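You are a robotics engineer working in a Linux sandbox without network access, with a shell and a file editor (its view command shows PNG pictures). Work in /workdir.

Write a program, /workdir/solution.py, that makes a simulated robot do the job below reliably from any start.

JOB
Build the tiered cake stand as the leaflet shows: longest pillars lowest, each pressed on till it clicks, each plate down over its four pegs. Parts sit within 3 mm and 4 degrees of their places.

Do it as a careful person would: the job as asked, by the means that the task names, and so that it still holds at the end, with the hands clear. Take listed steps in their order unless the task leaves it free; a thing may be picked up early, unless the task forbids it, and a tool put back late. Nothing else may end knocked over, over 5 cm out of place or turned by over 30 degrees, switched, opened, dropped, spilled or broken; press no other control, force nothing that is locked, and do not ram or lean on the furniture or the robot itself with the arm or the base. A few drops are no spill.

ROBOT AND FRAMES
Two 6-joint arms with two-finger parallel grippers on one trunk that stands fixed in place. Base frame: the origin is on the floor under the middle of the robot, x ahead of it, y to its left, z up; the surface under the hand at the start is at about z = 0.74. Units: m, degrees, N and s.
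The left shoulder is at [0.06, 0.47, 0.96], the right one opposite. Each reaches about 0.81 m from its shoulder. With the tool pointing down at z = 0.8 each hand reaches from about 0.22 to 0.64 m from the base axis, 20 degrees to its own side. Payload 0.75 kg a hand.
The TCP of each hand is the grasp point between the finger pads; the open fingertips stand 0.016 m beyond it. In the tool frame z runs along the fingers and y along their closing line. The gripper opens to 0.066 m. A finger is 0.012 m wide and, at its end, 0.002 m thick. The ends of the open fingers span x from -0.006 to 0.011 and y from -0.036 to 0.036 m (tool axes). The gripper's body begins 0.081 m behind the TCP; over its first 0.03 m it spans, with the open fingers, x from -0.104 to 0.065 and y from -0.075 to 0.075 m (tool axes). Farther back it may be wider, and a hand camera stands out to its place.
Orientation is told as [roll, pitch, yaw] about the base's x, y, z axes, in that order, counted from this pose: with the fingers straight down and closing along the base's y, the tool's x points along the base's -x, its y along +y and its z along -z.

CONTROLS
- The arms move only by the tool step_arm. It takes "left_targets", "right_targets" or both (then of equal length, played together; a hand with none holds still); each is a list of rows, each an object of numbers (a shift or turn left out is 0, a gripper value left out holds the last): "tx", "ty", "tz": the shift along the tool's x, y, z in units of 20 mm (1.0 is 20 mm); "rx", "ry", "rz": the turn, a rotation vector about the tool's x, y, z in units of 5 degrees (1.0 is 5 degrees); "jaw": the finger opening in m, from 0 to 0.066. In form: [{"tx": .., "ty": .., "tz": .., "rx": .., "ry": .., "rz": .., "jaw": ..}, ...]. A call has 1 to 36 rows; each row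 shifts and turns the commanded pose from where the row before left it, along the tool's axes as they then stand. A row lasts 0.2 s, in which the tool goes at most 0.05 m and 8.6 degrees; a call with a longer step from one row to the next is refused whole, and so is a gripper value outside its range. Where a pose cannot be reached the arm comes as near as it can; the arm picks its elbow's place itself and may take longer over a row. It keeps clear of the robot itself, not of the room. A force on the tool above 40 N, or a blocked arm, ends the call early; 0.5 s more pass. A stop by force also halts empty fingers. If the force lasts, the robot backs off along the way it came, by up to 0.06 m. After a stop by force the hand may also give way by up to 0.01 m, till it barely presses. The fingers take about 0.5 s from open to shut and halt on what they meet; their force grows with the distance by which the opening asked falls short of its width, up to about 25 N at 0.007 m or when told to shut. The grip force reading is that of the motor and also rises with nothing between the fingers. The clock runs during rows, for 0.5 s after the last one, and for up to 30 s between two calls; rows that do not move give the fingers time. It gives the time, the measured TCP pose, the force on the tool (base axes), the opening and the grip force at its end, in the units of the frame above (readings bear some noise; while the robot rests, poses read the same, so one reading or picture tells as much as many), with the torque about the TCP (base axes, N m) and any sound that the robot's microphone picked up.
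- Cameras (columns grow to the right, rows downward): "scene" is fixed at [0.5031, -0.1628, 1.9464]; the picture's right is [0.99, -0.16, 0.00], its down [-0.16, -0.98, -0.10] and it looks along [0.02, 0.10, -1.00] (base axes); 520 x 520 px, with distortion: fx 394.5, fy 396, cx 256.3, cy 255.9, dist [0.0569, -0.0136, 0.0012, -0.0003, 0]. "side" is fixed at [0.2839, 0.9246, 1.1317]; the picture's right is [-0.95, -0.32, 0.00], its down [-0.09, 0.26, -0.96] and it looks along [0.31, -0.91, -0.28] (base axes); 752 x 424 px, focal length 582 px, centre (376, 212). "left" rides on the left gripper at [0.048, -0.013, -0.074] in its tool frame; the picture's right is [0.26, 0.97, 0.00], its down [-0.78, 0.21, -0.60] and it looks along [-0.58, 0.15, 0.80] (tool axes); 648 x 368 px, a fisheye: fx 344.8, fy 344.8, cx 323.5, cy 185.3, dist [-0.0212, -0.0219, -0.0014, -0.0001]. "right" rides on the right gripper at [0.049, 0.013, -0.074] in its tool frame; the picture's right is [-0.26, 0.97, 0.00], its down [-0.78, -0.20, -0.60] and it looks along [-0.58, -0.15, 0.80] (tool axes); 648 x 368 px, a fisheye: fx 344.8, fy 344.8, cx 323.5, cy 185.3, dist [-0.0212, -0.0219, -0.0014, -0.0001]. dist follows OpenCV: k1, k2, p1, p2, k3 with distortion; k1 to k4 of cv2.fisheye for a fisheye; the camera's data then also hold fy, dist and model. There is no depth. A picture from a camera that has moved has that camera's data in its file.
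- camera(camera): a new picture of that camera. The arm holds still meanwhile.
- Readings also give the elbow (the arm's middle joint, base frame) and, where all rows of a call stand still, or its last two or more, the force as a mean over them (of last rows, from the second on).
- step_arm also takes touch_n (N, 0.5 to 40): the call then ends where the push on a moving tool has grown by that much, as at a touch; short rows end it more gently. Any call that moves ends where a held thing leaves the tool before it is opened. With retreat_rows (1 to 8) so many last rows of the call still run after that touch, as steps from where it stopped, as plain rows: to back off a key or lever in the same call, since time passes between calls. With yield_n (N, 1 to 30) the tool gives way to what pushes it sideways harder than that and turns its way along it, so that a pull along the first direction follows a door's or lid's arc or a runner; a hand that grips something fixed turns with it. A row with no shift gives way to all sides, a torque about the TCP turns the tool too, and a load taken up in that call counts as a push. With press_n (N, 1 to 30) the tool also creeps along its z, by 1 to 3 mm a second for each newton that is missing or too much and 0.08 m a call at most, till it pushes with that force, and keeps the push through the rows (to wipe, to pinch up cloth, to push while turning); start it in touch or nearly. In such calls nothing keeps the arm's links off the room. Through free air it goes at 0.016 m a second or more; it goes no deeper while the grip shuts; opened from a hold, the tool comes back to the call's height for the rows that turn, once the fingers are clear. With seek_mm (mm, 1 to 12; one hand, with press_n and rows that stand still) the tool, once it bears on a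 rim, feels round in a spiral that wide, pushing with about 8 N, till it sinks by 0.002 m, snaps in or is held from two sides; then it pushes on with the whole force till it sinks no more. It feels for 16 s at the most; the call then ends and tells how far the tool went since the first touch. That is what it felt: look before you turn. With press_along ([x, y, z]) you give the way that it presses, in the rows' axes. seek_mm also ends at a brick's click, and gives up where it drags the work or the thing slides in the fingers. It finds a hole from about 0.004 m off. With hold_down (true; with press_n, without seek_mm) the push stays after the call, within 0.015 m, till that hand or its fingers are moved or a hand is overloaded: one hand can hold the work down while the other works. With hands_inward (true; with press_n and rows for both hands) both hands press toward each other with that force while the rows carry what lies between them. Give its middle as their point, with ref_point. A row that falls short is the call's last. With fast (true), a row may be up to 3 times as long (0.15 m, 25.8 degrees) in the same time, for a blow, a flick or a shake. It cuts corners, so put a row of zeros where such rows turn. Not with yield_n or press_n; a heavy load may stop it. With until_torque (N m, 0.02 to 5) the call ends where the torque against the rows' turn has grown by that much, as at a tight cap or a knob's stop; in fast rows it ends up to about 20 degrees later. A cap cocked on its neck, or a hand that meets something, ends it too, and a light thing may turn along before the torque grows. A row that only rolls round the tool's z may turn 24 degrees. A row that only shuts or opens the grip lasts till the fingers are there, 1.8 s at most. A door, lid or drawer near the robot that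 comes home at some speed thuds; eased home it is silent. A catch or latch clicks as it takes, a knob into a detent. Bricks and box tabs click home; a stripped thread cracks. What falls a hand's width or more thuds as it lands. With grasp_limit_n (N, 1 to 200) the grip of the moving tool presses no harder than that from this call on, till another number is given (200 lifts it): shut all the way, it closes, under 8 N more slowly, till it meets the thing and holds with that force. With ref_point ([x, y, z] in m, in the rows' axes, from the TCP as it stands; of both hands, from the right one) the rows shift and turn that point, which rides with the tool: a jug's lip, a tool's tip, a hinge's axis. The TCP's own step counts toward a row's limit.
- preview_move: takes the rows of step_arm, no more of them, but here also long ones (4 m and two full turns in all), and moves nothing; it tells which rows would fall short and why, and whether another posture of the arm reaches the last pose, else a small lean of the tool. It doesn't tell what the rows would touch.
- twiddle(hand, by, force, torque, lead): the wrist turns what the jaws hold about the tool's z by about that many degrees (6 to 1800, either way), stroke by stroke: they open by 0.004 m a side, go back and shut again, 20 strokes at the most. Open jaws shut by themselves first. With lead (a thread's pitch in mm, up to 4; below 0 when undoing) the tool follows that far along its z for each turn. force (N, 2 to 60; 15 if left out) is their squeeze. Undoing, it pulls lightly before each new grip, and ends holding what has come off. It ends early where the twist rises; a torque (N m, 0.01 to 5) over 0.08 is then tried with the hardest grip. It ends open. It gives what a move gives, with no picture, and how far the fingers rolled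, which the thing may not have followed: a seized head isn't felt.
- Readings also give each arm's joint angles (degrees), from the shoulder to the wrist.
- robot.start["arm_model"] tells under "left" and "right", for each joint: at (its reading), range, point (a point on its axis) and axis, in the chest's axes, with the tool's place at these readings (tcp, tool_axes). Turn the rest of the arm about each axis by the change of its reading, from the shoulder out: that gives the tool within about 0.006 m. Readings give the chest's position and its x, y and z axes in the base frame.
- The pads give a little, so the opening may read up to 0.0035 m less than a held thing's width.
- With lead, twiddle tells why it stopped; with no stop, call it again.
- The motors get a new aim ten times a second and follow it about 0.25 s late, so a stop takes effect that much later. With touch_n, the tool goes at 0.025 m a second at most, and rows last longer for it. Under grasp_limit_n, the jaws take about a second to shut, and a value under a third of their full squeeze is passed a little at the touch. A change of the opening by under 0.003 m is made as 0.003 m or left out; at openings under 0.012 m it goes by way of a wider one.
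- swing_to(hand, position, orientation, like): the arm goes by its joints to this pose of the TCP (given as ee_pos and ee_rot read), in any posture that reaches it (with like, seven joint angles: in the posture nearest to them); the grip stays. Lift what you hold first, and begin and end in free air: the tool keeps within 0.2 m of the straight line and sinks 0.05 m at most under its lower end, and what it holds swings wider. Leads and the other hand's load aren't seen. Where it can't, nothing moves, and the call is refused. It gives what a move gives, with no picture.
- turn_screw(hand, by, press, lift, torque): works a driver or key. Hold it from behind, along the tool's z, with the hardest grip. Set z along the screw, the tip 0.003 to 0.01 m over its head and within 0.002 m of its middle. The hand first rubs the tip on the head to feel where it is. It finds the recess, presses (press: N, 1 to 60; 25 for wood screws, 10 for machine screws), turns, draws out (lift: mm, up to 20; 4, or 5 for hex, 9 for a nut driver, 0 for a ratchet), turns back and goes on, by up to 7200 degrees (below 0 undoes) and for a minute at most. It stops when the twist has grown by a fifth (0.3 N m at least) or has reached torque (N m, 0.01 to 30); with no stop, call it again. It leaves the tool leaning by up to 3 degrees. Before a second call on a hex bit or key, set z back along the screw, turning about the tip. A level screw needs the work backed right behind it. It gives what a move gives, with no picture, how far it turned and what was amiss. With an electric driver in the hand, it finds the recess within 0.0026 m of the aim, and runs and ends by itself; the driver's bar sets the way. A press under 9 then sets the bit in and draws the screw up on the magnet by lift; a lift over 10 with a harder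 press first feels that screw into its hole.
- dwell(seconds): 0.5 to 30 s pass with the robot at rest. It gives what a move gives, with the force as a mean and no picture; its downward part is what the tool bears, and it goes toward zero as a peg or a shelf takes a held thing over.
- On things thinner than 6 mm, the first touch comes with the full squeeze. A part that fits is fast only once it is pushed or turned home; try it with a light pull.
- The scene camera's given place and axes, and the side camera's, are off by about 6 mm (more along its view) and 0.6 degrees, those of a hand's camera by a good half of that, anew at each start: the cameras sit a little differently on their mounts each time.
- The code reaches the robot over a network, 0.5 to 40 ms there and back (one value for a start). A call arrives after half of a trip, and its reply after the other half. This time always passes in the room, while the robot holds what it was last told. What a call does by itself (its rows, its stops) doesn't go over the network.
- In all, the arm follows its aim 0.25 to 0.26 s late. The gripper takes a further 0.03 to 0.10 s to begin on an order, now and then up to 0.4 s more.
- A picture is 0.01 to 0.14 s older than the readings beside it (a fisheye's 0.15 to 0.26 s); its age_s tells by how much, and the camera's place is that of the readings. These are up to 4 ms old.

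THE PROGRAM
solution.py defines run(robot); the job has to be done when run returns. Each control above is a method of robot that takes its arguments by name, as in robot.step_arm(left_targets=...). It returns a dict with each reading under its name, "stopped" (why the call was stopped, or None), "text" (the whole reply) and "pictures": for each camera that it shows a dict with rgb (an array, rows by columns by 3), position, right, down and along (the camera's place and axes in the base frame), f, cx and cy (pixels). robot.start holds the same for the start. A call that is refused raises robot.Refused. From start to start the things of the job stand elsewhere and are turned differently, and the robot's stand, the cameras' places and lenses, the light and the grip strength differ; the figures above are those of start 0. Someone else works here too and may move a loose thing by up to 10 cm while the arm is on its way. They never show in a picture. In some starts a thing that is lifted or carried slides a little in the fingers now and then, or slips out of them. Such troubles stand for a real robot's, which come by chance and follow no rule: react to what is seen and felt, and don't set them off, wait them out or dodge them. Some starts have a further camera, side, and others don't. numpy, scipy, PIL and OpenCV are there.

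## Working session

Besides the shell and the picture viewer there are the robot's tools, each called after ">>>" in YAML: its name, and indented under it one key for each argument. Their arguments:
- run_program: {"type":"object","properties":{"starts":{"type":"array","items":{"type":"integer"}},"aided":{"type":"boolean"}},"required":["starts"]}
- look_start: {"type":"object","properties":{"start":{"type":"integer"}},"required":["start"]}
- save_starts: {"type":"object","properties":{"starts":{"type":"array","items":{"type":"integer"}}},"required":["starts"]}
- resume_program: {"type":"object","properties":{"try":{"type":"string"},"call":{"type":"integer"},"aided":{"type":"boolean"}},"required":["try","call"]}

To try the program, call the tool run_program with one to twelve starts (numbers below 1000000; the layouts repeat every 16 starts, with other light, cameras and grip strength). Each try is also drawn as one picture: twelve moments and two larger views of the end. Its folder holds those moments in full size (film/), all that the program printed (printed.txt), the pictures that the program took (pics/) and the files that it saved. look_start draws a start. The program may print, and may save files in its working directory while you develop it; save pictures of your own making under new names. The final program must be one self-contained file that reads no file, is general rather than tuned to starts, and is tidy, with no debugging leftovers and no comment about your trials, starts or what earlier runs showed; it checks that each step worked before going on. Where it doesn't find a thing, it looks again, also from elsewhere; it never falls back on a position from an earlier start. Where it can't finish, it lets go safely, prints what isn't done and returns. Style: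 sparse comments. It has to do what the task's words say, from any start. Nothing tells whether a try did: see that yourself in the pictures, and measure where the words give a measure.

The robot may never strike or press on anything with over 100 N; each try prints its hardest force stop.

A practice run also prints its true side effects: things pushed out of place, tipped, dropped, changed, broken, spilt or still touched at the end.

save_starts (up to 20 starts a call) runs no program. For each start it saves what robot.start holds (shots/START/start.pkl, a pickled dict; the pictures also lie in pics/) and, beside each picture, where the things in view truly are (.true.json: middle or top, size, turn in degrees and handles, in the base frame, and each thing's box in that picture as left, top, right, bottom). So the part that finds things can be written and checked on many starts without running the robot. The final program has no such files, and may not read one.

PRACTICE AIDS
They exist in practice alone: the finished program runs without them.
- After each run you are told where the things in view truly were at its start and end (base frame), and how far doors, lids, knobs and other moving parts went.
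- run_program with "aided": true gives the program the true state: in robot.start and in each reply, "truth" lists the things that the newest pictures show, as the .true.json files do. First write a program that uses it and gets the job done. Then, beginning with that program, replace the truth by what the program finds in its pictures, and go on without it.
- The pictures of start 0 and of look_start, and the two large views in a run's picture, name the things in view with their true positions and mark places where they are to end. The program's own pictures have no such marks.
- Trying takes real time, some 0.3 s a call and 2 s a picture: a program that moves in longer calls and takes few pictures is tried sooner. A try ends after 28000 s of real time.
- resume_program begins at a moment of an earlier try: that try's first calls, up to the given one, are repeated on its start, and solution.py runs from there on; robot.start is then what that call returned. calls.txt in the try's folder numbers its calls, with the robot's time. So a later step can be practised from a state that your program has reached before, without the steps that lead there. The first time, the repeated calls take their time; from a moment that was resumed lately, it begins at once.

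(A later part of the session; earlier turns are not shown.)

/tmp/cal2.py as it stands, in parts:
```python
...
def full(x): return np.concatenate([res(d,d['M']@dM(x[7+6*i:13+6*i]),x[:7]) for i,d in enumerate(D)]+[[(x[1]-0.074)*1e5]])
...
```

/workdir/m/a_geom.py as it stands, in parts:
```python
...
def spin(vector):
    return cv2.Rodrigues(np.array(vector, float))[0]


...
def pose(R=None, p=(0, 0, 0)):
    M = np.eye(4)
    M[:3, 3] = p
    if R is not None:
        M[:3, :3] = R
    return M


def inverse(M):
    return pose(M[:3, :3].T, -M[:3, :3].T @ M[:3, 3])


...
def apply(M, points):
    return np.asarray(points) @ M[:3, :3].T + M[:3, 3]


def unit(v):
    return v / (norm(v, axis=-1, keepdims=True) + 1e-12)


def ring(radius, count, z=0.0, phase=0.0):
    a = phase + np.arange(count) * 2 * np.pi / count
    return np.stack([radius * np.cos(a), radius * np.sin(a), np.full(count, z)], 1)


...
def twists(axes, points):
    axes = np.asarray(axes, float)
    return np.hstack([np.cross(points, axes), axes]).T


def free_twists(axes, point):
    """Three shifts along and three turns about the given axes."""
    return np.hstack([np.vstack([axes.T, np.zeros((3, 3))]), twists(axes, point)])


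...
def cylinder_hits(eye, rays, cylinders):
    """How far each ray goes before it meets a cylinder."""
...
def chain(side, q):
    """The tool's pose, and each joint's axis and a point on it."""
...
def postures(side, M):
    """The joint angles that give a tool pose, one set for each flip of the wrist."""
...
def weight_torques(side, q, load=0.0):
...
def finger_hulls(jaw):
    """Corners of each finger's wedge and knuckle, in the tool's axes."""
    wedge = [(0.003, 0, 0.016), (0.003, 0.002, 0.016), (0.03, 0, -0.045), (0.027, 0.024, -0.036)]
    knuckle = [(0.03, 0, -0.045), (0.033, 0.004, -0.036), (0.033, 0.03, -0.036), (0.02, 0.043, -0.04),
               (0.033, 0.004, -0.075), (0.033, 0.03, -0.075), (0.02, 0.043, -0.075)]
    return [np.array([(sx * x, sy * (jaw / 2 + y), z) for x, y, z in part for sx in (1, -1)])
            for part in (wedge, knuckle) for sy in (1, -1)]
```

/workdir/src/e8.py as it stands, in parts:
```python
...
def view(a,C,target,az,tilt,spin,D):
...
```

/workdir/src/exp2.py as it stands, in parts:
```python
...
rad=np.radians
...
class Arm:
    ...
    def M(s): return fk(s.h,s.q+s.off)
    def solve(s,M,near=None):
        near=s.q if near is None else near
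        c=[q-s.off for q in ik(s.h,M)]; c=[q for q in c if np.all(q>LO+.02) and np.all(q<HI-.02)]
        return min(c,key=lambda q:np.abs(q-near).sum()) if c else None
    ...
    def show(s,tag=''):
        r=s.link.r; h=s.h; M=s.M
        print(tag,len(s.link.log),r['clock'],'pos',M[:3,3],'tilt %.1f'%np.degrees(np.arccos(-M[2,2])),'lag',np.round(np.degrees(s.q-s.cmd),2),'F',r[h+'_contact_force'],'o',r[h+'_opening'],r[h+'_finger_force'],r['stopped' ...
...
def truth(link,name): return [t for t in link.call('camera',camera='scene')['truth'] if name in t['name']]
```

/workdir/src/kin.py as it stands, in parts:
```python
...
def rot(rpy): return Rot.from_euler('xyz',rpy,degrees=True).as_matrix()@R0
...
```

View /workdir/v/a.png

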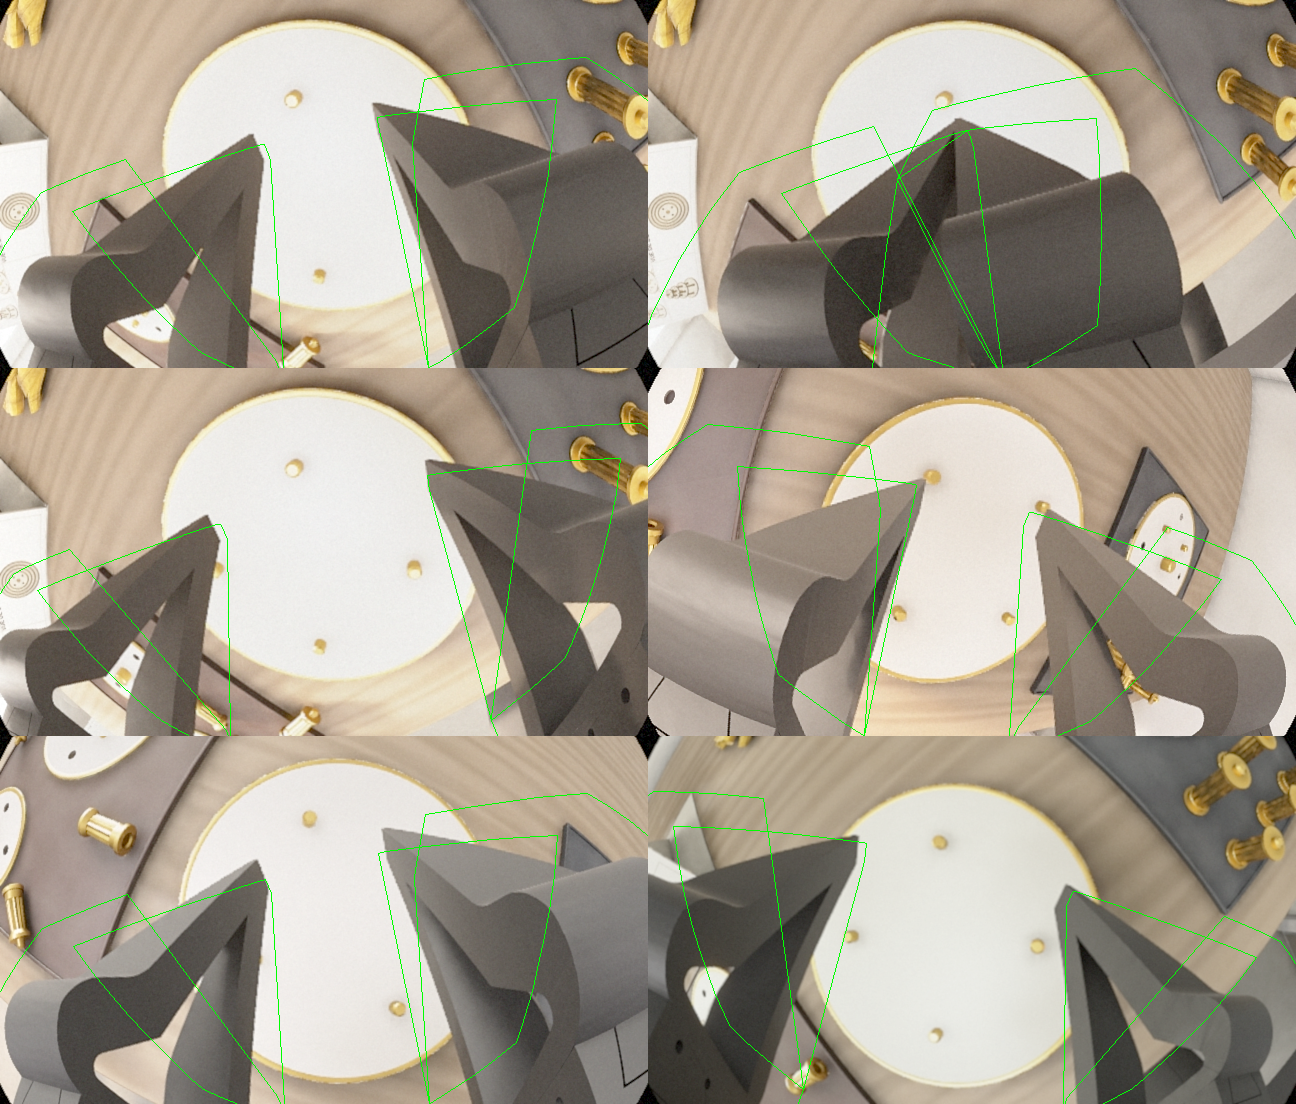

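```bash
cd /workdir; cat > m/b_parts.py <<'EOF'


# ---------------------------------------------------------------- the parts

PEG_RADIUS, PEG_HEIGHT, KNOB_RADIUS, KNOB_HEIGHT, COLLAR, SHAFT = 0.0045, 0.010, 0.009, 0.016, 0.0125, 0.0095
PILLAR_NAMES = "long", "medium", "short"
PILLAR_BODY = 0.072, 0.058, 0.044
Shape = namedtuple("Shape", "name radius white thickness holes pegs knob")
SHAPES = (Shape("base", 0.120, 0.1168, 0.018, 0, 0.074, 0),
          Shape("large plate", 0.098, 0.0952, 0.006, 0.074, 0.055, KNOB_HEIGHT),
          Shape("medium plate", 0.078, 0.0752, 0.006, 0.055, 0.036, KNOB_HEIGHT),
          Shape("small plate", 0.058, 0.0552, 0.006, 0.036, 0, 0.038))


def upright(M, pieces):
    """Cylinder rows for pieces (x, y, bottom, top, radius) of a part at pose M."""
    pieces = np.array(pieces, float)
    return np.column_stack([apply(M, pieces[:, :3]), np.tile(M[:3, 2], (len(pieces), 1)),
                            pieces[:, 3] - pieces[:, 2], pieces[:, 4]])


class Pillar:
    """Its pose lies in the middle of its foot, with z toward its peg."""

    def __init__(self, tier, M):
        self.tier, self.M = tier, M

    @property
    def body(self):
        return PILLAR_BODY[self.tier]

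    @property
    def middle(self):
        return apply(self.M, UP * self.body / 2)

    @property
    def standing(self):
        return abs(self.M[2, 2]) > 0.7

    def cylinders(self, M=None):
        top = self.body
        return upright(self.M if M is None else M,
                       [(0, 0, 0, 0.0045, COLLAR), (0, 0, 0, top, SHAFT), (0, 0, top - 0.0045, top, COLLAR),
                        (0, 0, top, top + PEG_HEIGHT, PEG_RADIUS)])


class Plate:
    """Its pose lies in the middle of its top face; holes lie on its axes, pegs between them."""

    def __init__(self, level):
        self.level, self.shape, self.M = level, SHAPES[level], None
        self.holes = ring(self.shape.holes, 4 if self.shape.holes else 0)
        self.pegs = ring(self.shape.pegs, 4 if self.shape.pegs else 0, phase=np.pi / 4)
        self.filled = set()
        self.placed = level == 0
        self.turn_known = False

    def pillars(self):
        return [Pillar(self.level, self.M @ pose(p=self.pegs[i])) for i in sorted(self.filled)]

    def cylinders(self, M=None):
        shape = self.shape
        pieces = [(0, 0, -shape.thickness, 0, shape.radius)]
        pieces += [(x, y, 0, PEG_HEIGHT, PEG_RADIUS) for x, y, _ in self.pegs]
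        pieces += [(0, 0, 0, shape.knob, KNOB_RADIUS)] if shape.knob else []
        return upright(self.M if M is None else M, pieces)


def solids(things):
    return np.vstack([np.zeros((0, 8))] + [thing.cylinders() for thing in things])
EOF
cat > m/c_view.py <<'EOF'


# ---------------------------------------------------------------- pictures

Marks = namedtuple("Marks", "points normals targets sigmas swell")


def no_marks():
    return Marks(np.zeros((0, 3)), np.zeros((0, 2)), np.zeros(0), np.zeros(0), np.zeros(0))


def joined(marks):
    return Marks(*map(np.concatenate, zip(no_marks(), *marks)))


def camera_pose(picture):
    u, _, vt = np.linalg.svd(np.array([picture["right"], picture["down"], picture["along"]], float).T)
    return pose(u @ vt, picture["position"])


def sample(image, pixels):
    return ndimage.map_coordinates(image, [pixels[..., 1], pixels[..., 0]], order=1, mode="nearest")


def peak(scores):
    """The place and height of each row's maximum, and whether it lies inside the row."""
    rows, best = np.arange(len(scores)), scores.argmax(1)
    at = np.clip(best, 1, scores.shape[1] - 2)
    before, top, after = scores[rows, at - 1], scores[rows, at], scores[rows, at + 1]
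    shift = 0.5 * (before - after) / np.minimum(before - 2 * top + after, -1e-9)
    return at + np.clip(shift, -1, 1), top, at == best


class View:
    """A picture, its lens and the camera's pose M."""

    def __init__(self, picture):
        self.rgb = np.asarray(picture["rgb"])
        self.focal = np.array([picture["f"], picture.get("fy", picture["f"])], float)
        self.centre = np.array([picture["cx"], picture["cy"]], float)
        self.k = np.array(picture.get("dist", np.zeros(5)), float)
        self.fisheye = picture.get("model") == "fisheye"
        self.M = camera_pose(picture)
        self.blue = cv2.GaussianBlur(self.rgb[..., 2].astype(np.float32), (0, 0), 0.7)
        self.free = np.zeros(self.blue.shape, np.uint8)
        self.free[3:-3, 3:-3] = 1
        self.gold = None

    @property
    def eye(self):
        return self.M[:3, 3]

    def _bent(self, angle):
        t, k = np.minimum(angle, 1.35) ** 2, self.k
        return 1 + t * (k[0] + t * (k[1] + t * (k[2] + t * k[3])))

    def lens(self, X):
        if self.fisheye:
            r = np.hypot(X[..., 0], X[..., 1]) + 1e-12
            angle = np.arctan2(r, X[..., 2])
            return X[..., :2] * (angle * self._bent(angle) / r)[..., None] * self.focal + self.centre
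        x, y, k = X[..., 0] / X[..., 2], X[..., 1] / X[..., 2], self.k
        r = np.minimum(x * x + y * y, 2.0)
        g = 1 + r * (k[0] + r * (k[1] + r * k[4]))
        return np.stack([x * g + 2 * k[2] * x * y + k[3] * (r + 2 * x * x),
                         y * g + 2 * k[3] * x * y + k[2] * (r + 2 * y * y)], -1) * self.focal + self.centre

    def project(self, points):
        return self.lens((np.asarray(points) - self.eye) @ self.M[:3, :3])

    def rays(self, pixels):
        """World directions of a hand camera's pixels."""
        m = (pixels - self.centre) / self.focal
        angle = bent = norm(m, axis=-1, keepdims=True) + 1e-12
        for _ in range(4):
            angle = bent / self._bent(angle)
        return np.concatenate([m * np.sin(angle) / bent, np.cos(angle)], -1) @ self.M[:3, :3].T

    def shows(self, pixels):
        h, w = self.free.shape
        x, y = np.clip(pixels[..., 0], 0, w - 1), np.clip(pixels[..., 1], 0, h - 1)
        return self.free[y.astype(int), x.astype(int)] > 0

    def sees(self, points, cylinders, margin=0.002):
        to = points - self.eye
        return self.shows(self.project(points)) & (cylinder_hits(self.eye, unit(to), cylinders)
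                                                   > norm(to, axis=1) - margin)

    def outline(self, points):
        return cv2.convexHull(np.clip(self.project(points), -3000, 3000).round().astype(np.int32))

    def hide_fingers(self, tool, jaw, margin):
        h, w = self.free.shape
        hidden = np.zeros_like(self.free)
        for corners in finger_hulls(jaw):
            edges = [np.linspace(a, b, 6) for a, b in itertools.combinations(apply(tool, corners), 2)]
            cv2.fillConvexPoly(hidden, self.outline(np.vstack(edges)), 1)
        y, x = np.ogrid[:h, :w]
        self.free[:] = 0
        self.free[3:-3, 3:-3] = 1
        self.free[cv2.distanceTransform(1 - hidden, cv2.DIST_L2, 3) <= margin] = 0
        self.free[np.hypot(x - self.centre[0], y - self.centre[1]) > 0.96 * self.focal[0]] = 0

    def slopes(self, points, normals):
        """How each point's pixel moves along its normal under a twist of the world."""
        steps = self.project(points[:, None] + 1e-5 * np.eye(3)) - self.project(points)[:, None]
        g = np.einsum("nij,nj->ni", steps, normals) / 1e-5
        return np.hstack([g, np.cross(points, g)])

    def misses(self, marks, M):
        """The marks' errors in pixels for a part at pose M, and their slopes."""
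        points = apply(M, marks.points)
        return (self.project(points) * marks.normals).sum(1) - marks.targets, self.slopes(points, marks.normals)

    def profiles(self, image, pixels, normals, reach):
        return sample(image, pixels[:, None] + np.arange(-reach, reach + 1)[:, None] * normals[:, None])

    def white_of(self, plate):
        r = plate.shape.white
        pixels = self.project(apply(plate.M, np.vstack([ring(0.88 * r, 40), ring(0.4 * r, 20)])))
        pixels = pixels[self.shows(pixels)].astype(int)
        if len(pixels) < 5:
            return np.full(3, 255.0)
        colours = self.rgb[pixels[:, 1], pixels[:, 0]].astype(float)
        return np.median(colours[colours[:, 2] >= np.median(colours[:, 2])], 0) + 1


def find_discs(view, shape, height, around, span, count=3):
    """Likely middles of a white disc of this shape within span of a point."""
    step = 0.002
    radius = shape.white / step
    n = int((span + 1.2 * shape.white) / step)
    offsets = np.arange(-n, n + 1) * step
    grid = np.stack(np.broadcast_arrays(around[0] + offsets, around[1] + offsets[:, None], height), -1)
    pixels = view.project(grid)
    shown = cv2.erode(view.shows(pixels).astype(np.float32), np.ones((5, 5)))
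    blue = cv2.GaussianBlur(sample(view.blue, pixels), (0, 0), 1.0)
    gy, gx = np.gradient(np.log(blue + 25))
    weight = shown / np.maximum(np.hypot(gx, gy), 0.05)
    bright = shown * np.clip(blue / (np.percentile(blue[shown > 0], 97) + 1) if shown.any() else 0, 0, 1)
    m = int(1.15 * radius)
    y, x = np.mgrid[-m:m + 1, -m:m + 1].astype(np.float32)
    r = np.hypot(x, y) + 1e-6

    def total(image, kernel):
        return cv2.filter2D(image.astype(np.float32), -1, kernel.astype(np.float32), borderType=cv2.BORDER_CONSTANT)

    def mean(image, band):
        return total(image, band) / np.maximum(total(shown, band), 0.4 * band.sum())

    score = 0
    for scale in (0.95, 1.0, 1.05):
        band = np.exp(-0.5 * ((r - scale * radius) / 1.5) ** 2)
        edge = -(total(gx * weight, band * x / r) + total(gy * weight, band * y / r))
        score = np.maximum(score, edge / np.maximum(total(shown, band), 0.4 * band.sum()))
    score = score * mean(bright, (r > 0.75 * radius) & (r < 0.92 * radius))
    score[np.hypot(offsets, offsets[:, None]) > span] = 0
    found = []
    for _ in range(count):
        at = np.unravel_index(score.argmax(), score.shape)
        found.append((score[at], grid[at]))
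        score[norm(grid - grid[at], axis=-1) < 0.025] = 0
    return [(value, point) for value, point in found if value > 0.2]


def rim_marks(view, plate, blockers, reach):
    """Where the plate's white face ends, and how many such points should show."""
    local = ring(plate.shape.white, 96)
    local = local[view.sees(apply(plate.M, local), blockers)]
    pixels = view.project(apply(plate.M, local))
    tangents = unit(view.project(apply(plate.M, local @ rot(2, 1e-3))) - pixels)
    normals = tangents[:, ::-1] * [1, -1]
    normals *= np.sign(((view.project(apply(plate.M, local * 1.01)) - pixels) * normals).sum(1))[:, None]
    if not len(local):
        return no_marks(), 0
    white = view.white_of(plate)[2]
    rows = view.profiles(view.blue, pixels, normals, reach + 3) / white
    inner = np.minimum(rows[:, :-4], 1.0)
    at, drop, inside = peak((rows[:, 1:-3] - rows[:, 3:-1]) * np.clip(inner / 0.75, 0, 1) ** 2)
    at -= reach + 1
    good = inside & (drop > 0.1) & view.shows(pixels + at[:, None] * normals)
    count = good.sum()
    return Marks(local[good], normals[good], ((pixels * normals).sum(1) + at)[good],
                 np.full(count, 0.7), np.ones(count)), len(local)


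def spots_of(plate):
    """Middles and radii of the holes and bare pegs."""
    return ([(hole - UP * 0.002, 0.005) for hole in ([] if plate.placed else plate.holes)]
            + [(peg + UP * 0.0042, 0.005) for i, peg in enumerate(plate.pegs) if i not in plate.filled])


def spot_marks(view, plate, blockers, reach):
    """Where the holes and pegs show as dark spots, and how many should."""
    marks, expected = [], 0
    for local, radius in spots_of(plate):
        around = apply(plate.M, local + ring(1.7 * radius, 8))
        point = apply(plate.M, local)
        size = radius * view.focal[0] / norm(point - view.eye)
        if size < 2.5 or not view.sees(around, blockers, 0.004).all():
            continue
        expected += 1
        pixel, half = view.project(point), int(1.5 * size) + reach + 1
        corner = np.maximum(pixel.round().astype(int) - half, 0)
        window = view.blue[corner[1]:corner[1] + 2 * half + 1, corner[0]:corner[0] + 2 * half + 1]
        white = np.percentile(window, 70)
        labels, count = ndimage.label(window < min(0.78 * white, 0.5 * (white + window.min())))
        rim = set(np.concatenate([labels[0], labels[-1], labels[:, 0], labels[:, -1]]))
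        spots = []
        for label in set(range(1, count + 1)) - rim:
            moments = cv2.moments(cv2.convexHull(np.argwhere(labels == label)[:, ::-1].astype(np.int32)))
            if 0.12 < moments["m00"] / (np.pi * size ** 2) < 2.0:
                spots.append(corner + np.array([moments["m10"], moments["m01"]]) / moments["m00"])
        spot = min(spots, key=lambda s: norm(s - pixel), default=None)
        if spot is not None and norm(spot - pixel) < reach + 0.3 * size:
            marks.append(Marks(np.array([local, local]), np.eye(2), spot, np.full(2, 0.25 + 0.04 * size), np.zeros(2)))
    return joined(marks), expected


def best_turn(view, plate, blockers):
    """The turn about its axis that lays the plate's holes and pegs on dark spots."""
    local = np.array([spot for spot, _ in spots_of(plate)])
    turns = rad(np.arange(-45, 45, 1.5))
    points = np.vstack([apply(plate.M, local @ rot(2, turn).T) for turn in turns])
    dark = 1 - sample(cv2.GaussianBlur(view.blue, (0, 0), 1.5), view.project(points)) / view.white_of(plate)[2]
    dark = np.where(view.sees(points, blockers, 0.004), np.clip(dark, 0, 0.6), 0.1)
    return turns[dark.reshape(len(turns), -1).sum(1).argmax()]
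EOF
cat > m/d_track.py <<'EOF'


# ---------------------------------------------------------------- calibration and tracking

def soft_weights(errors, sigmas):
    return 1 / (sigmas ** 2 + 0.5 * errors ** 2)


class Tracker:
    """An iterated Kalman filter over each arm's errors and the plates' poses.

    An arm's state is its joint offsets, its sag per N m, its camera's mounting error and the small
    error left over in its latest picture.
    """
    OFFSET, SAG, MOUNT, SLACK, ARM = slice(0, 6), slice(6, 12), slice(12, 18), slice(18, 24), 24
    SLACK_SIGMA = np.r_[[0.0005] * 3, [rad(0.12)] * 3]

    def __init__(self, mounts):
        self.mounts = mounts
        self.plates = [Plate(level) for level in range(4)]
        arm = np.r_[rad([2, 1.5, 1.5, 3, 3, 3]), rad([1e-3, 0.08, 0.15, 0.3, 0.3, 1e-3]),
                    0.0025, 0.0025, 0.004, rad([0.5] * 3), self.SLACK_SIGMA]
        self.P = np.diag(np.r_[arm, arm, np.ones(24), 0.5] ** 2)
        self.x = np.zeros(len(self.P))

    def _arm(self, side):
        first = self.ARM * (side == "left")
        return np.arange(first, first + self.ARM)

    def _plate(self, plate):
        return 2 * self.ARM + 6 * plate.level + np.arange(6)

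    def _reset(self, where, values, sigmas):
        self.x[where], self.P[where], self.P[:, where] = values, 0, 0
        self.P[where, where] = np.square(sigmas)

    def _place(self, plate):
        x = self.x[self._plate(plate)]
        plate.M = pose(spin([x[3], x[4], 0]) @ rot(2, x[5]), x[:3])

    def expect(self, plate, M, across, height, tilt, turn):
        self._reset(self._plate(plate), np.r_[M[:3, 3], -M[1, 2], M[0, 2], np.arctan2(M[1, 0], M[0, 0])],
                    [across, across, height, tilt, tilt, turn])
        self._place(plate)

    def loosen(self, plate, across, turn):
        where = self._plate(plate)[[0, 1, 5]]
        self.P[where, where] += np.square([across, across, turn])

    def joint_error(self, side, q, load=0.0):
        x = self.x[self._arm(side)]
        return x[self.OFFSET] + x[self.SAG] * weight_torques(side, q, load)

    def mount(self, side):
        error = self.x[self._arm(side)][self.MOUNT]
        return self.mounts[side] @ pose(spin(error[3:]), error[:3])

    def _aim(self, view):
        """Sets the view's pose from the state and gives its twists for that arm's state."""
        slack = self.x[self._arm(view.side)][self.SLACK]
        tool, axes, points = chain(view.side, view.q + self.joint_error(view.side, view.q, view.load))
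        view.tool = pose(spin(slack[3:]) @ tool[:3, :3], tool[:3, 3] + slack[:3])
        view.M = view.tool @ self.mount(view.side)
        joints = twists(axes, points)
        return np.hstack([joints, joints * weight_torques(view.side, view.q, view.load),
                          free_twists(view.M[:3, :3].T, view.eye), free_twists(np.eye(3), tool[:3, 3])])

    def _relative(self, view, plate):
        """The plate's twist against the camera for each state."""
        self._place(plate)
        T = np.zeros((6, len(self.x)))
        T[:, self._arm(view.side)] = -self._aim(view)
        T[:, self._plate(plate)] = free_twists(np.eye(3), plate.M[:3, 3])
        return T

    def begin(self, view):
        arm = self._arm(view.side)
        self._reset(arm[self.SLACK], 0, self.SLACK_SIGMA)
        self._aim(view)
        doubt = np.sqrt(self.P[arm[self.MOUNT], arm[self.MOUNT]][:3].sum())
        view.hide_fingers(view.tool, view.jaw, 5 + 4000 * doubt)

    def _settle(self, view, plate, marks, prior, stiffness):
        for _ in range(2):
            T = self._relative(view, plate)
            errors, slopes = view.misses(marks, plate.M)
            J = slopes @ T
            J[:, -1] = marks.swell
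            errors = errors + marks.swell * self.x[-1]
            w = soft_weights(errors, marks.sigmas)
            A = stiffness + J.T @ (J * w[:, None])
            self.x = self.x - np.linalg.solve(A, stiffness @ (self.x - prior) + J.T @ (w * errors))
        self._relative(view, plate)
        return A, np.abs(view.misses(marks, plate.M)[0] + marks.swell * self.x[-1])

    def _fit(self, view, plate, others, guess):
        prior, stiffness = self.x.copy(), np.linalg.inv(self.P)
        if guess is not None:
            middle = Marks(np.zeros((2, 3)), np.eye(2), view.project(guess), np.ones(2), np.zeros(2))
            errors, slopes = view.misses(middle, plate.M)
            J = slopes @ self._relative(view, plate)
            self.x = self.x - self.P @ J.T @ np.linalg.solve(J @ self.P @ J.T + np.eye(2), errors)
            self._settle(view, plate, middle, prior, stiffness)
        reaches = (10, 6, 4, 3) if guess is not None else (6, 4, 3)
        for reach in reaches:
            blockers = np.vstack([others, solids(plate.pillars())])
            rim, rim_count = rim_marks(view, plate, blockers, reach)
            if len(rim.targets) < 18:
                return False
            if reach == 4 and not plate.turn_known:
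                turn = self._plate(plate)[5]
                self.x[turn] = prior[turn] = self.x[turn] + best_turn(view, plate, blockers)
                self._place(plate)
            spots, spot_count = spot_marks(view, plate, blockers, reach + 2) if reach <= 4 else (no_marks(), 0)
            A, errors = self._settle(view, plate, joined([rim, spots]), prior, stiffness)
        on_rim = (errors[:len(rim.targets)] < 1.2).sum()
        on_spot = (errors[len(rim.targets):].reshape(-1, 2).max(1) < 3.5 * spots.sigmas[::2]).sum()
        surprise = (self.x - prior) @ stiffness @ (self.x - prior)
        view.note = (plate.level, on_rim, rim_count, on_spot, spot_count, round(surprise, 1))  # DEV
        view.marks = getattr(view, "marks", {}); view.marks[plate.level] = (rim, spots)  # DEV
        if on_rim < 0.55 * rim_count or on_spot < max(0.5 * spot_count, 0 if plate.turn_known else 2) or surprise > 45:
            return False
        self.P = np.linalg.inv(A)
        plate.turn_known = True
        return True

    def track(self, view, plate, others):
        """Refines the state from one plate. None: it is hardly in view. False: it is not there."""
        self._reset([-1], 0, [0.5])
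        T = self._relative(view, plate)
        rim = apply(plate.M, ring(plate.shape.white, 32))
        to = view.eye - plate.M[:3, 3]
        if view.sees(rim, others).mean() < 0.3 or norm(to) > 0.55 or to[2] < 0.35 * norm(to):
            return None
        shift = np.hstack([np.eye(3), np.cross(plate.M[:3, 3], np.eye(3))])[:2] @ T
        doubt = np.sqrt(np.trace(shift @ self.P @ shift.T))
        guesses = [None] if doubt * view.focal[0] / norm(to) < 6 else []
        guesses += [point for _, point in find_discs(view, plate.shape, plate.M[2, 3], plate.M[:3, 3],
                                                     min(3 * doubt + 0.01, 0.16), 2)]
        prior = self.x.copy()
        for guess in guesses:
            if self._fit(view, plate, others, guess):
                break
            self.x = prior.copy()
            self._relative(view, plate)
        else:
            return False
        for other in self.plates:
            if other.M is not None:
                self._place(other)
        return True
EOF
cat > t/common.py <<'EOF'
import pickle,glob,sys,time,os
for f in sorted(glob.glob('/workdir/m/*.py')): exec(compile(open(f).read(),f,'exec'))
np.set_printoptions(precision=3,suppress=True,linewidth=220)
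def rp(r,h): return pose(Rotation.from_euler('xyz',r[h+'_ee_rot'],degrees=True).as_matrix()@DOWN_POSE,r[h+'_ee_pos'])
def load(s):
    L=pickle.load(open(glob.glob('/workdir/runs/01[12]_start%d/log.pkl'%s)[0],'rb')); st=L[0]['r']
    mounts={h:inverse(rp(st,h))@camera_pose(st['pictures'][h]) for h in SIDES}
    views=[]; truth={}
    for l in L:
        for t in l['r'].get('truth',[]): truth[(t['name'],tuple(np.round(t['centre'],2)))]=t
        if l['name']!='camera': continue
        h=list(l['r']['pictures'])[0]; v=View(l['r']['pictures'][h]); v.tag=l['tag']
        if h=='scene': scene=v; tr=l['r']['truth']; continue
        q0=rad(l['last'][h+'_joint angles'])[[0,1,3,4,5,6]]
        v.side=h; v.q=min(postures(h,v.M@inverse(mounts[h])),key=lambda q:np.abs(q-q0).sum()); v.jaw=l['last'][h+'_opening']; v.load=0.
        views.append(v)
    return mounts,scene,views,tr
def true_plates(tr):
    return [next(t for t in tr if n in t['name']) for n in ('base','large','medium cake','small')]
def sheet(ims,cols,name='v/a.png'):
    ims=list(ims)
    while len(ims)%cols: ims.append(ims[0]*0)
    cv2.imwrite('/workdir/'+name,np.vstack([np.hstack(ims[i:i+cols]) for i in range(0,len(ims),cols)]))
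def calibrate(s,log=False):
    mounts,scene,views,tr=load(s); K=Tracker(mounts); TP=true_plates(tr)
    for p,t in zip(K.plates,TP):
        z=TABLE+(0.018 if p.level==0 else 0.014)
        f=find_discs(scene,p.shape,z,[0.55,0],0.6)
        if log: print(p.shape.name,[(round(float(a),2),(b[:2]-t['centre'][:2]).round(3)) for a,b in f])
        K.expect(p,pose(p=f[0][1]),0.015,0.002,rad(0.15),1.0)
    for v in views:
        K.begin(v); v.res=[]
        for p in sorted(K.plates,key=lambda p:norm(v.project(p.M[:3,3])-[324,130])):
            v.note=None; ok=K.track(v,p,solids([o for o in K.plates if o is not p]))
            if ok is not None: v.res.append((ok,v.note))
        v.slack=K.x[K._arm(v.side)][K.SLACK].copy()
        if log: print(v.tag,[(int(a),)+tuple(map(float,b or ())) for a,b in v.res],(v.slack[:3]*1e3).round(1))
    return K,scene,views,tr
EOF
cat > t/cal.py <<'EOF'
exec(open('/workdir/t/common.py').read())
for s in map(int,sys.argv[1:]):
    t0=time.time(); K,scene,views,tr=calibrate(s,len(sys.argv)<3)
    E=[np.r_[(p.M[:2,3]-t['centre'][:2])*1e3,(p.M[2,3]-0.754)*1e3,(np.degrees(np.arctan2(p.M[1,0],p.M[0,0]))-t['yaw']+45)%90-45] for p,t in zip(K.plates,true_plates(tr))]
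    print(s,'%.1fs'%(time.time()-t0),'ok',sum(a for v in views for a,b in v.res),'fail',sum(not a for v in views for a,b in v.res),*[e.round(1) for e in E])
    if len(sys.argv)<3:
      for h in SIDES:
        x=K.x[K._arm(h)]; sd=np.sqrt(np.diag(K.P))[K._arm(h)]
        print('  ',h,np.degrees(x[:12]).round(2),(x[12:15]*1e3).round(1),np.degrees(x[15:18]).round(2)); print('     sd',np.degrees(sd[:12]).round(2),(sd[12:15]*1e3).round(1))
EOF
python3 t/cal.py 25
```

```text
base [(0.93, array([ 0.009, -0.012])), (0.29, array([0.357, 0.27 ])), (0.26, array([0.337, 0.39 ]))]
large plate [(0.86, array([ 0.01 , -0.011])), (0.35, array([0.346, 0.557])), (0.34, array([-0.06 ,  0.295]))]
medium plate [(0.97, array([ 0.01 , -0.007])), (0.38, array([-0.014, -0.599])), (0.37, array([-0.048, -0.623]))]
small plate [(0.97, array([ 0.01 , -0.008])), (0.43, array([ 0.17 , -0.052])), (0.41, array([ 0.144, -0.078]))]
right0 [(1, 1.0, 81.0, 81.0, 7.0, 7.0, 1.3)] [ 0. -0.  0.]
right1 [(1, 1.0, 63.0, 67.0, 6.0, 6.0, 1.3)] [-0.2 -0.   0. ]
right2 [(1, 1.0, 64.0, 70.0, 5.0, 7.0, 2.1)] [-0.1  0.   0. ]
right3 [(0, 1.0, 56.0, 67.0, 2.0, 5.0, 8.2), (1, 0.0, 66.0, 70.0, 3.0, 3.0, 1.6)] [-0. -0. -0.]
right4 [] [0. 0. 0.]
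right5 [(1, 0.0, 53.0, 62.0, 3.0, 3.0, 7.8)] [ 0.1 -0.  -0.2]
right6 [(1, 0.0, 58.0, 59.0, 3.0, 3.0, 3.3), (1, 2.0, 90.0, 96.0, 5.0, 8.0, 12.9), (0, 3.0, 36.0, 45.0, 1.0, 1.0, 0.6)] [-0.  0. -0.]
right7 [(1, 1.0, 68.0, 68.0, 7.0, 7.0, 2.5)] [0.2 0.1 0.1]
right8 [(1, 1.0, 40.0, 40.0, 3.0, 3.0, 0.8), (1, 0.0, 50.0, 59.0, 1.0, 2.0, 3.9)] [-0.1  0.  -0.1]
right9 [(1, 1.0, 37.0, 43.0, 3.0, 3.0, 2.9)] [-0.   0.3 -0.1]
right10 [(1, 1.0, 52.0, 53.0, 4.0, 5.0, 4.6)] [ 0.1 -0.4 -0. ]
right11 [(1, 1.0, 71.0, 72.0, 7.0, 7.0, 6.7)] [ 0.6  0.5 -0.2]
left0 [(1, 2.0, 90.0, 90.0, 8.0, 8.0, 7.3), (0, 3.0, 47.0, 47.0, 1.0, 2.0, 13.0)] [0. 0. 0.]
left1 [(0, 3.0, 59.0, 65.0, 0.0, 2.0, 1.7), (1, 2.0, 96.0, 96.0, 8.0, 8.0, 1.2)] [-0.1  0.   0.1]
left2 [(1, 2.0, 96.0, 96.0, 6.0, 8.0, 6.4), (1, 3.0, 72.0, 76.0, 3.0, 3.0, 24.4)] [-0.  -0.   0.1]
left3 [(1, 0.0, 79.0, 80.0, 4.0, 4.0, 7.6), (1, 2.0, 73.0, 73.0, 7.0, 7.0, 14.3)] [-0.  -0.  -0.2]
left4 [(1, 3.0, 86.0, 86.0, 4.0, 4.0, 12.8), (0, 2.0, 39.0, 41.0, 1.0, 4.0, 1.9)] [-0.2 -0.3  0.1]
left5 [(1, 0.0, 66.0, 66.0, 4.0, 4.0, 13.2)] [-0.6 -0.  -0.3]
left6 [(1, 0.0, 58.0, 60.0, 3.0, 3.0, 6.5), (1, 1.0, 96.0, 96.0, 5.0, 8.0, 40.8)] [ 0.2 -0.4 -0.2]
left7 [(1, 2.0, 63.0, 63.0, 5.0, 5.0, 4.3), (0, 3.0, 27.0, 37.0, 0.0, 1.0, 3.4)] [0.2 0.4 0.2]
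left8 [(1, 3.0, 56.0, 70.0, 3.0, 3.0, 23.0), (1, 0.0, 54.0, 54.0, 2.0, 2.0, 1.9)] [-0.3  0.3 -0.2]
left9 [(1, 3.0, 65.0, 89.0, 2.0, 4.0, 8.8), (1, 2.0, 83.0, 83.0, 8.0, 8.0, 6.6)] [0.1 0.2 0.2]
left10 [] [0. 0. 0.]
left11 [(1, 2.0, 82.0, 83.0, 7.0, 7.0, 12.0), (1, 3.0, 30.0, 32.0, 2.0, 2.0, 7.8)] [ 0.5  0.6 -0.2]
25 2.8s ok 30 fail 6 [1.8 1.3 2.2 0.8] [ 4.4  0.2 -2.9  0.6] [ 0.2  5.  -1.3  1.1] [-3.4  3.5 -0.1  1. ]
   right [ 0.28  0.33 -0.22 -1.14  0.12  0.55  0.   -0.01 -0.04  0.16 -0.07  0.  ] [-0.4  0.6 -3.2] [-0.22 -0.01 -0.  ]
     sd [0.1  0.28 0.29 0.07 0.11 0.5  0.   0.02 0.08 0.25 0.25 0.  ] [0.6 0.6 0.9]
   left [-1.75 -0.73  0.13  3.6   1.28 -1.68  0.   -0.    0.04  0.22 -0.03  0.  ] [ 2.9  3.1 -3.6] [-0.29 -0.1  -0.27]
     sd [0.1  0.31 0.32 0.07 0.1  0.5  0.   0.03 0.09 0.25 0.25 0.  ] [0.6 0.5 0.7]
```

```bash
cd /workdir; cat > t/geo.py <<'EOF'
exec(open('/workdir/t/common.py').read())
from scipy.optimize import least_squares
# per-view free pose, shared geometry
data={i:[] for i in range(4)}
for s in range(24,32):
    K,scene,views,tr=calibrate(s)
    for v in views:
        K.begin(v)
        for p in K.plates:
            o=solids([q for q in K.plates if q is not p])
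            to=v.eye-p.M[:3,3]
            if norm(to)>0.4 or v.sees(apply(p.M,ring(p.shape.white,32)),o).mean()<0.6: continue
            rim,n=rim_marks(v,p,o,5); sp,m=spot_marks(v,p,o,8)
            if len(sp.targets)>=6 and len(rim.targets)>50: data[p.level].append((v,p.M.copy(),rim,sp))
for lev,D in data.items():
    sh=SHAPES[lev]; rows=[]; rhs=[]; res=[]
    g=np.zeros(6)
    for it in range(4):
        A=np.zeros((6,6)); b=np.zeros(6); res=[]
        for k,(v,M,rim,sp) in enumerate(D):
            mk=joined([rim,sp]); P=mk.points; r=np.hypot(P[:,0],P[:,1]); er=P*[1,1,0]/r[:,None]
            kind=np.where(mk.swell>0,0,np.where(P[:,2]<0,1,2))
            G=np.zeros((len(P),6,3))
            for j in range(3): G[kind==j,2*j]=er[kind==j]; G[kind==j,2*j+1]=UP
            for _ in range(3):
                mk2=mk._replace(points=P+np.einsum('nij,i->nj',G,g)); e,S=v.misses(mk2,M); w=soft_weights(e,mk.sigmas)
                Jp=S@free_twists(np.eye(3),M[:3,3]); H=Jp.T@(Jp*w[:,None])+np.diag(1/np.r_[[.003]*3,[.005]*2,.05]**2)
                d=-np.linalg.solve(H,Jp.T@(w*e)); M=pose(spin(d[3:])@M[:3,:3],M[:3,3]+d[:3])
            D[k]=(v,M,rim,sp)
            Jg=np.einsum('nij,nj->ni',G@M[:3,:3].T,S[:,:3]); B=Jg.T@(Jp*w[:,None])
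            A+=Jg.T@(Jg*w[:,None])-B@np.linalg.solve(H,B.T); b+=Jg.T@(w*e)-B@np.linalg.solve(H,Jp.T@(w*e)); res.append((e,kind))
        pr=np.diag(1/np.array([.005,1e-6,1e-6 if lev else .005,.005,1e-6 if lev==0 else .005,.005])**2); pr[2,2]=1/.005**2 if lev==3 else pr[2,2]; pr[0,0]=1e12 if lev==3 else pr[0,0]
        g=g-np.linalg.solve(A+pr,b+pr@g)
    e=np.concatenate([r[0] for r in res]); k=np.concatenate([r[1] for r in res])
    print(lev,len(D),'rim r,z hole r,z peg r,z',(g*1e3).round(2),'mad',[round(1.48*np.median(abs(e[k==j])),2) for j in range(3) if (k==j).any()])
EOF
python3 t/geo.py
```

```text
0 30 rim r,z hole r,z peg r,z [ 2.08 -0.    0.    0.   -0.   -0.1 ] mad [np.float64(0.16), np.float64(0.22)]
1 33 rim r,z hole r,z peg r,z [ 1.1  -0.   -0.    1.64  0.55 -0.23] mad [np.float64(0.14), np.float64(0.43), np.float64(0.22)]
2 42 rim r,z hole r,z peg r,z [-0.07 -0.    0.    1.41  0.67 -0.38] mad [np.float64(0.16), np.float64(0.5), np.float64(0.25)]
3 36 rim r,z hole r,z peg r,z [ 0.    0.   -1.21  1.02  0.    0.  ] mad [np.float64(0.27), np.float64(0.55)]
```

```bash
cd /workdir; python3 - <<'EOF'
import re
s=open('m/b_parts.py').read()
s=s.replace('0.120, 0.1168, 0.018, 0, 0.074','0.120, 0.1158, 0.018, 0, 0.072').replace('0.098, 0.0952, 0.006, 0.074, 0.055','0.098, 0.0938, 0.006, 0.072, 0.054').replace('0.078, 0.0752, 0.006, 0.055, 0.036','0.078, 0.0738, 0.006, 0.054, 0.036').replace('0.058, 0.0552','0.058, 0.0538')
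open('m/b_parts.py','w').write(s)
s=open('m/c_view.py').read()
s=s.replace('hole - UP * 0.002,','hole - UP * 0.0006,').replace('peg + UP * 0.0042','peg + UP * 0.004')
open('m/c_view.py','w').write(s)
EOF
python3 t/geo.py; cat > t/ov.py <<'EOF'
exec(open('/workdir/t/common.py').read())
K,scene,views,tr=calibrate(int(sys.argv[1])); ims=[]
for v in views:
    if v.tag not in sys.argv[2:]: continue
    im=cv2.resize(v.rgb[...,::-1],None,fx=1.5,fy=1.5)
    def dot(p,c,r=1): cv2.circle(im,tuple(((p+.5)*1.5-.5).round().astype(int)),r,c,-1)
    for p in K.plates:
        for x in v.project(apply(p.M,ring(p.shape.white,48))): dot(x,(255,0,0))
        for x,_ in spots_of(p): dot(v.project(apply(p.M,x)),(255,0,0),2)
        if p.level in getattr(v,'marks',{}):
            for x in v.marks[p.level][1].targets.reshape(-1,2): dot(x,(0,0,255),2)
    ims.append(im)
sheet(ims,2)
EOF
python3 t/ov.py 25 left1 left4 left8 left9
```

```text
0 30 rim r,z hole r,z peg r,z [-0.08  0.    0.    0.    0.    0.01] mad [np.float64(0.16), np.float64(0.23)]
1 33 rim r,z hole r,z peg r,z [-0.03  0.    0.    0.32  0.08 -0.1 ] mad [np.float64(0.15), np.float64(0.42), np.float64(0.23)]
2 42 rim r,z hole r,z peg r,z [-0.02  0.   -0.    0.05  0.01 -0.25] mad [np.float64(0.16), np.float64(0.51), np.float64(0.25)]
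3 35 rim r,z hole r,z peg r,z [ 0.    0.   -1.2  -0.25  0.    0.  ] mad [np.float64(0.27), np.float64(1.06)]
```

View /workdir/v/a.png

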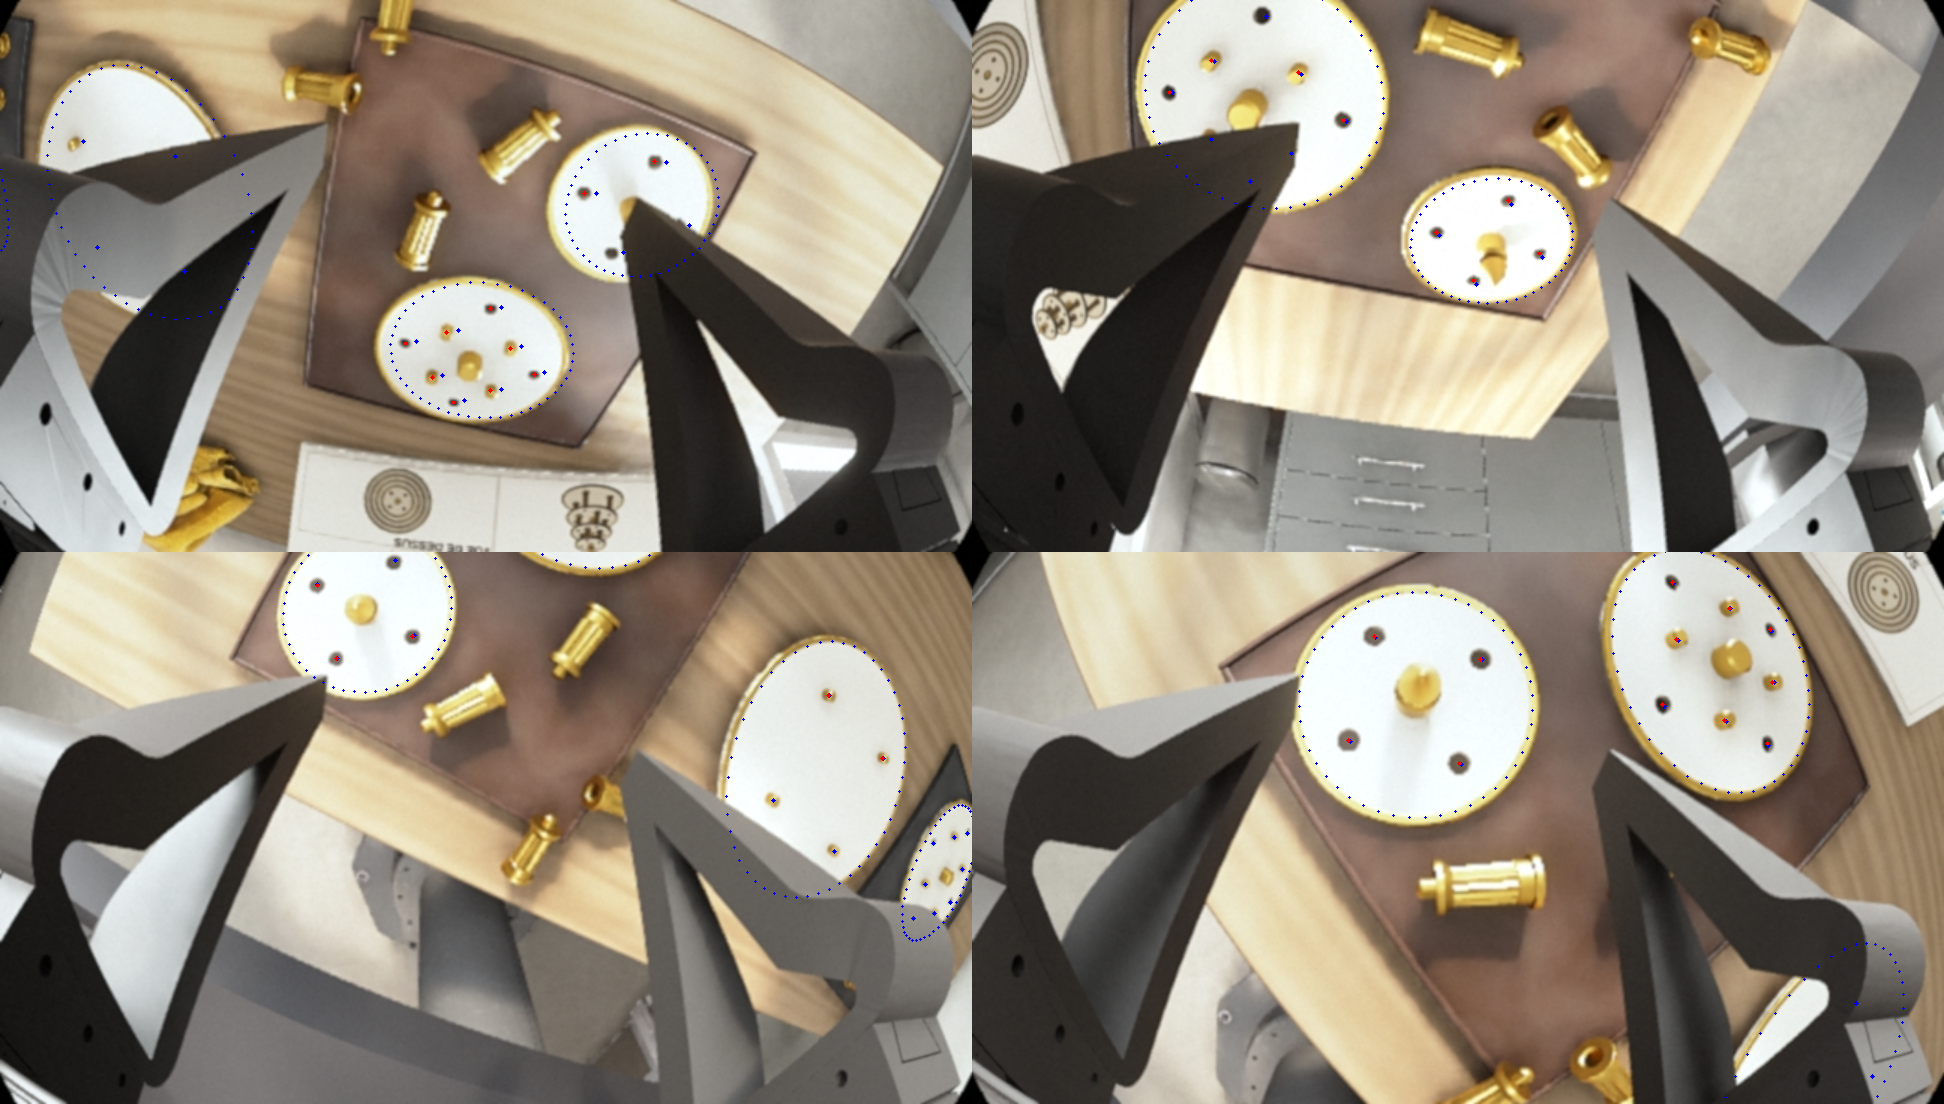

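```bash
cd /workdir; cat > t/geo2.py <<'EOF'
exec(open('/workdir/t/common.py').read())
ims=[]
for s in (24,25,26,28):
    K,scene,views,tr=calibrate(s); p=K.plates[3]
    for v in views:
        if v.tag not in('left9','left8'): continue
        K.begin(v); o=solids(K.plates[:3])
        g=np.arange(-130,131)*0.0005; G=np.stack(np.broadcast_arrays(g,g[:,None],0.),-1)
        px=v.project(apply(p.M,G.reshape(-1,3))).reshape(261,261,2).astype(np.float32)
        im=cv2.remap(v.rgb[...,::-1],px[...,0],px[...,1],cv2.INTER_CUBIC); im=cv2.resize(im,None,fx=1.7,fy=1.7)
        for x in np.vstack([ring(.0538,36),p.holes]): cv2.circle(im,tuple(((x[:2]/.0005+130.5)*1.7).astype(int)),1,(255,0,0),-1)
        ims.append(im)
sheet(ims,4)
EOF
python3 t/geo2.py
```

```text
(no output)
```

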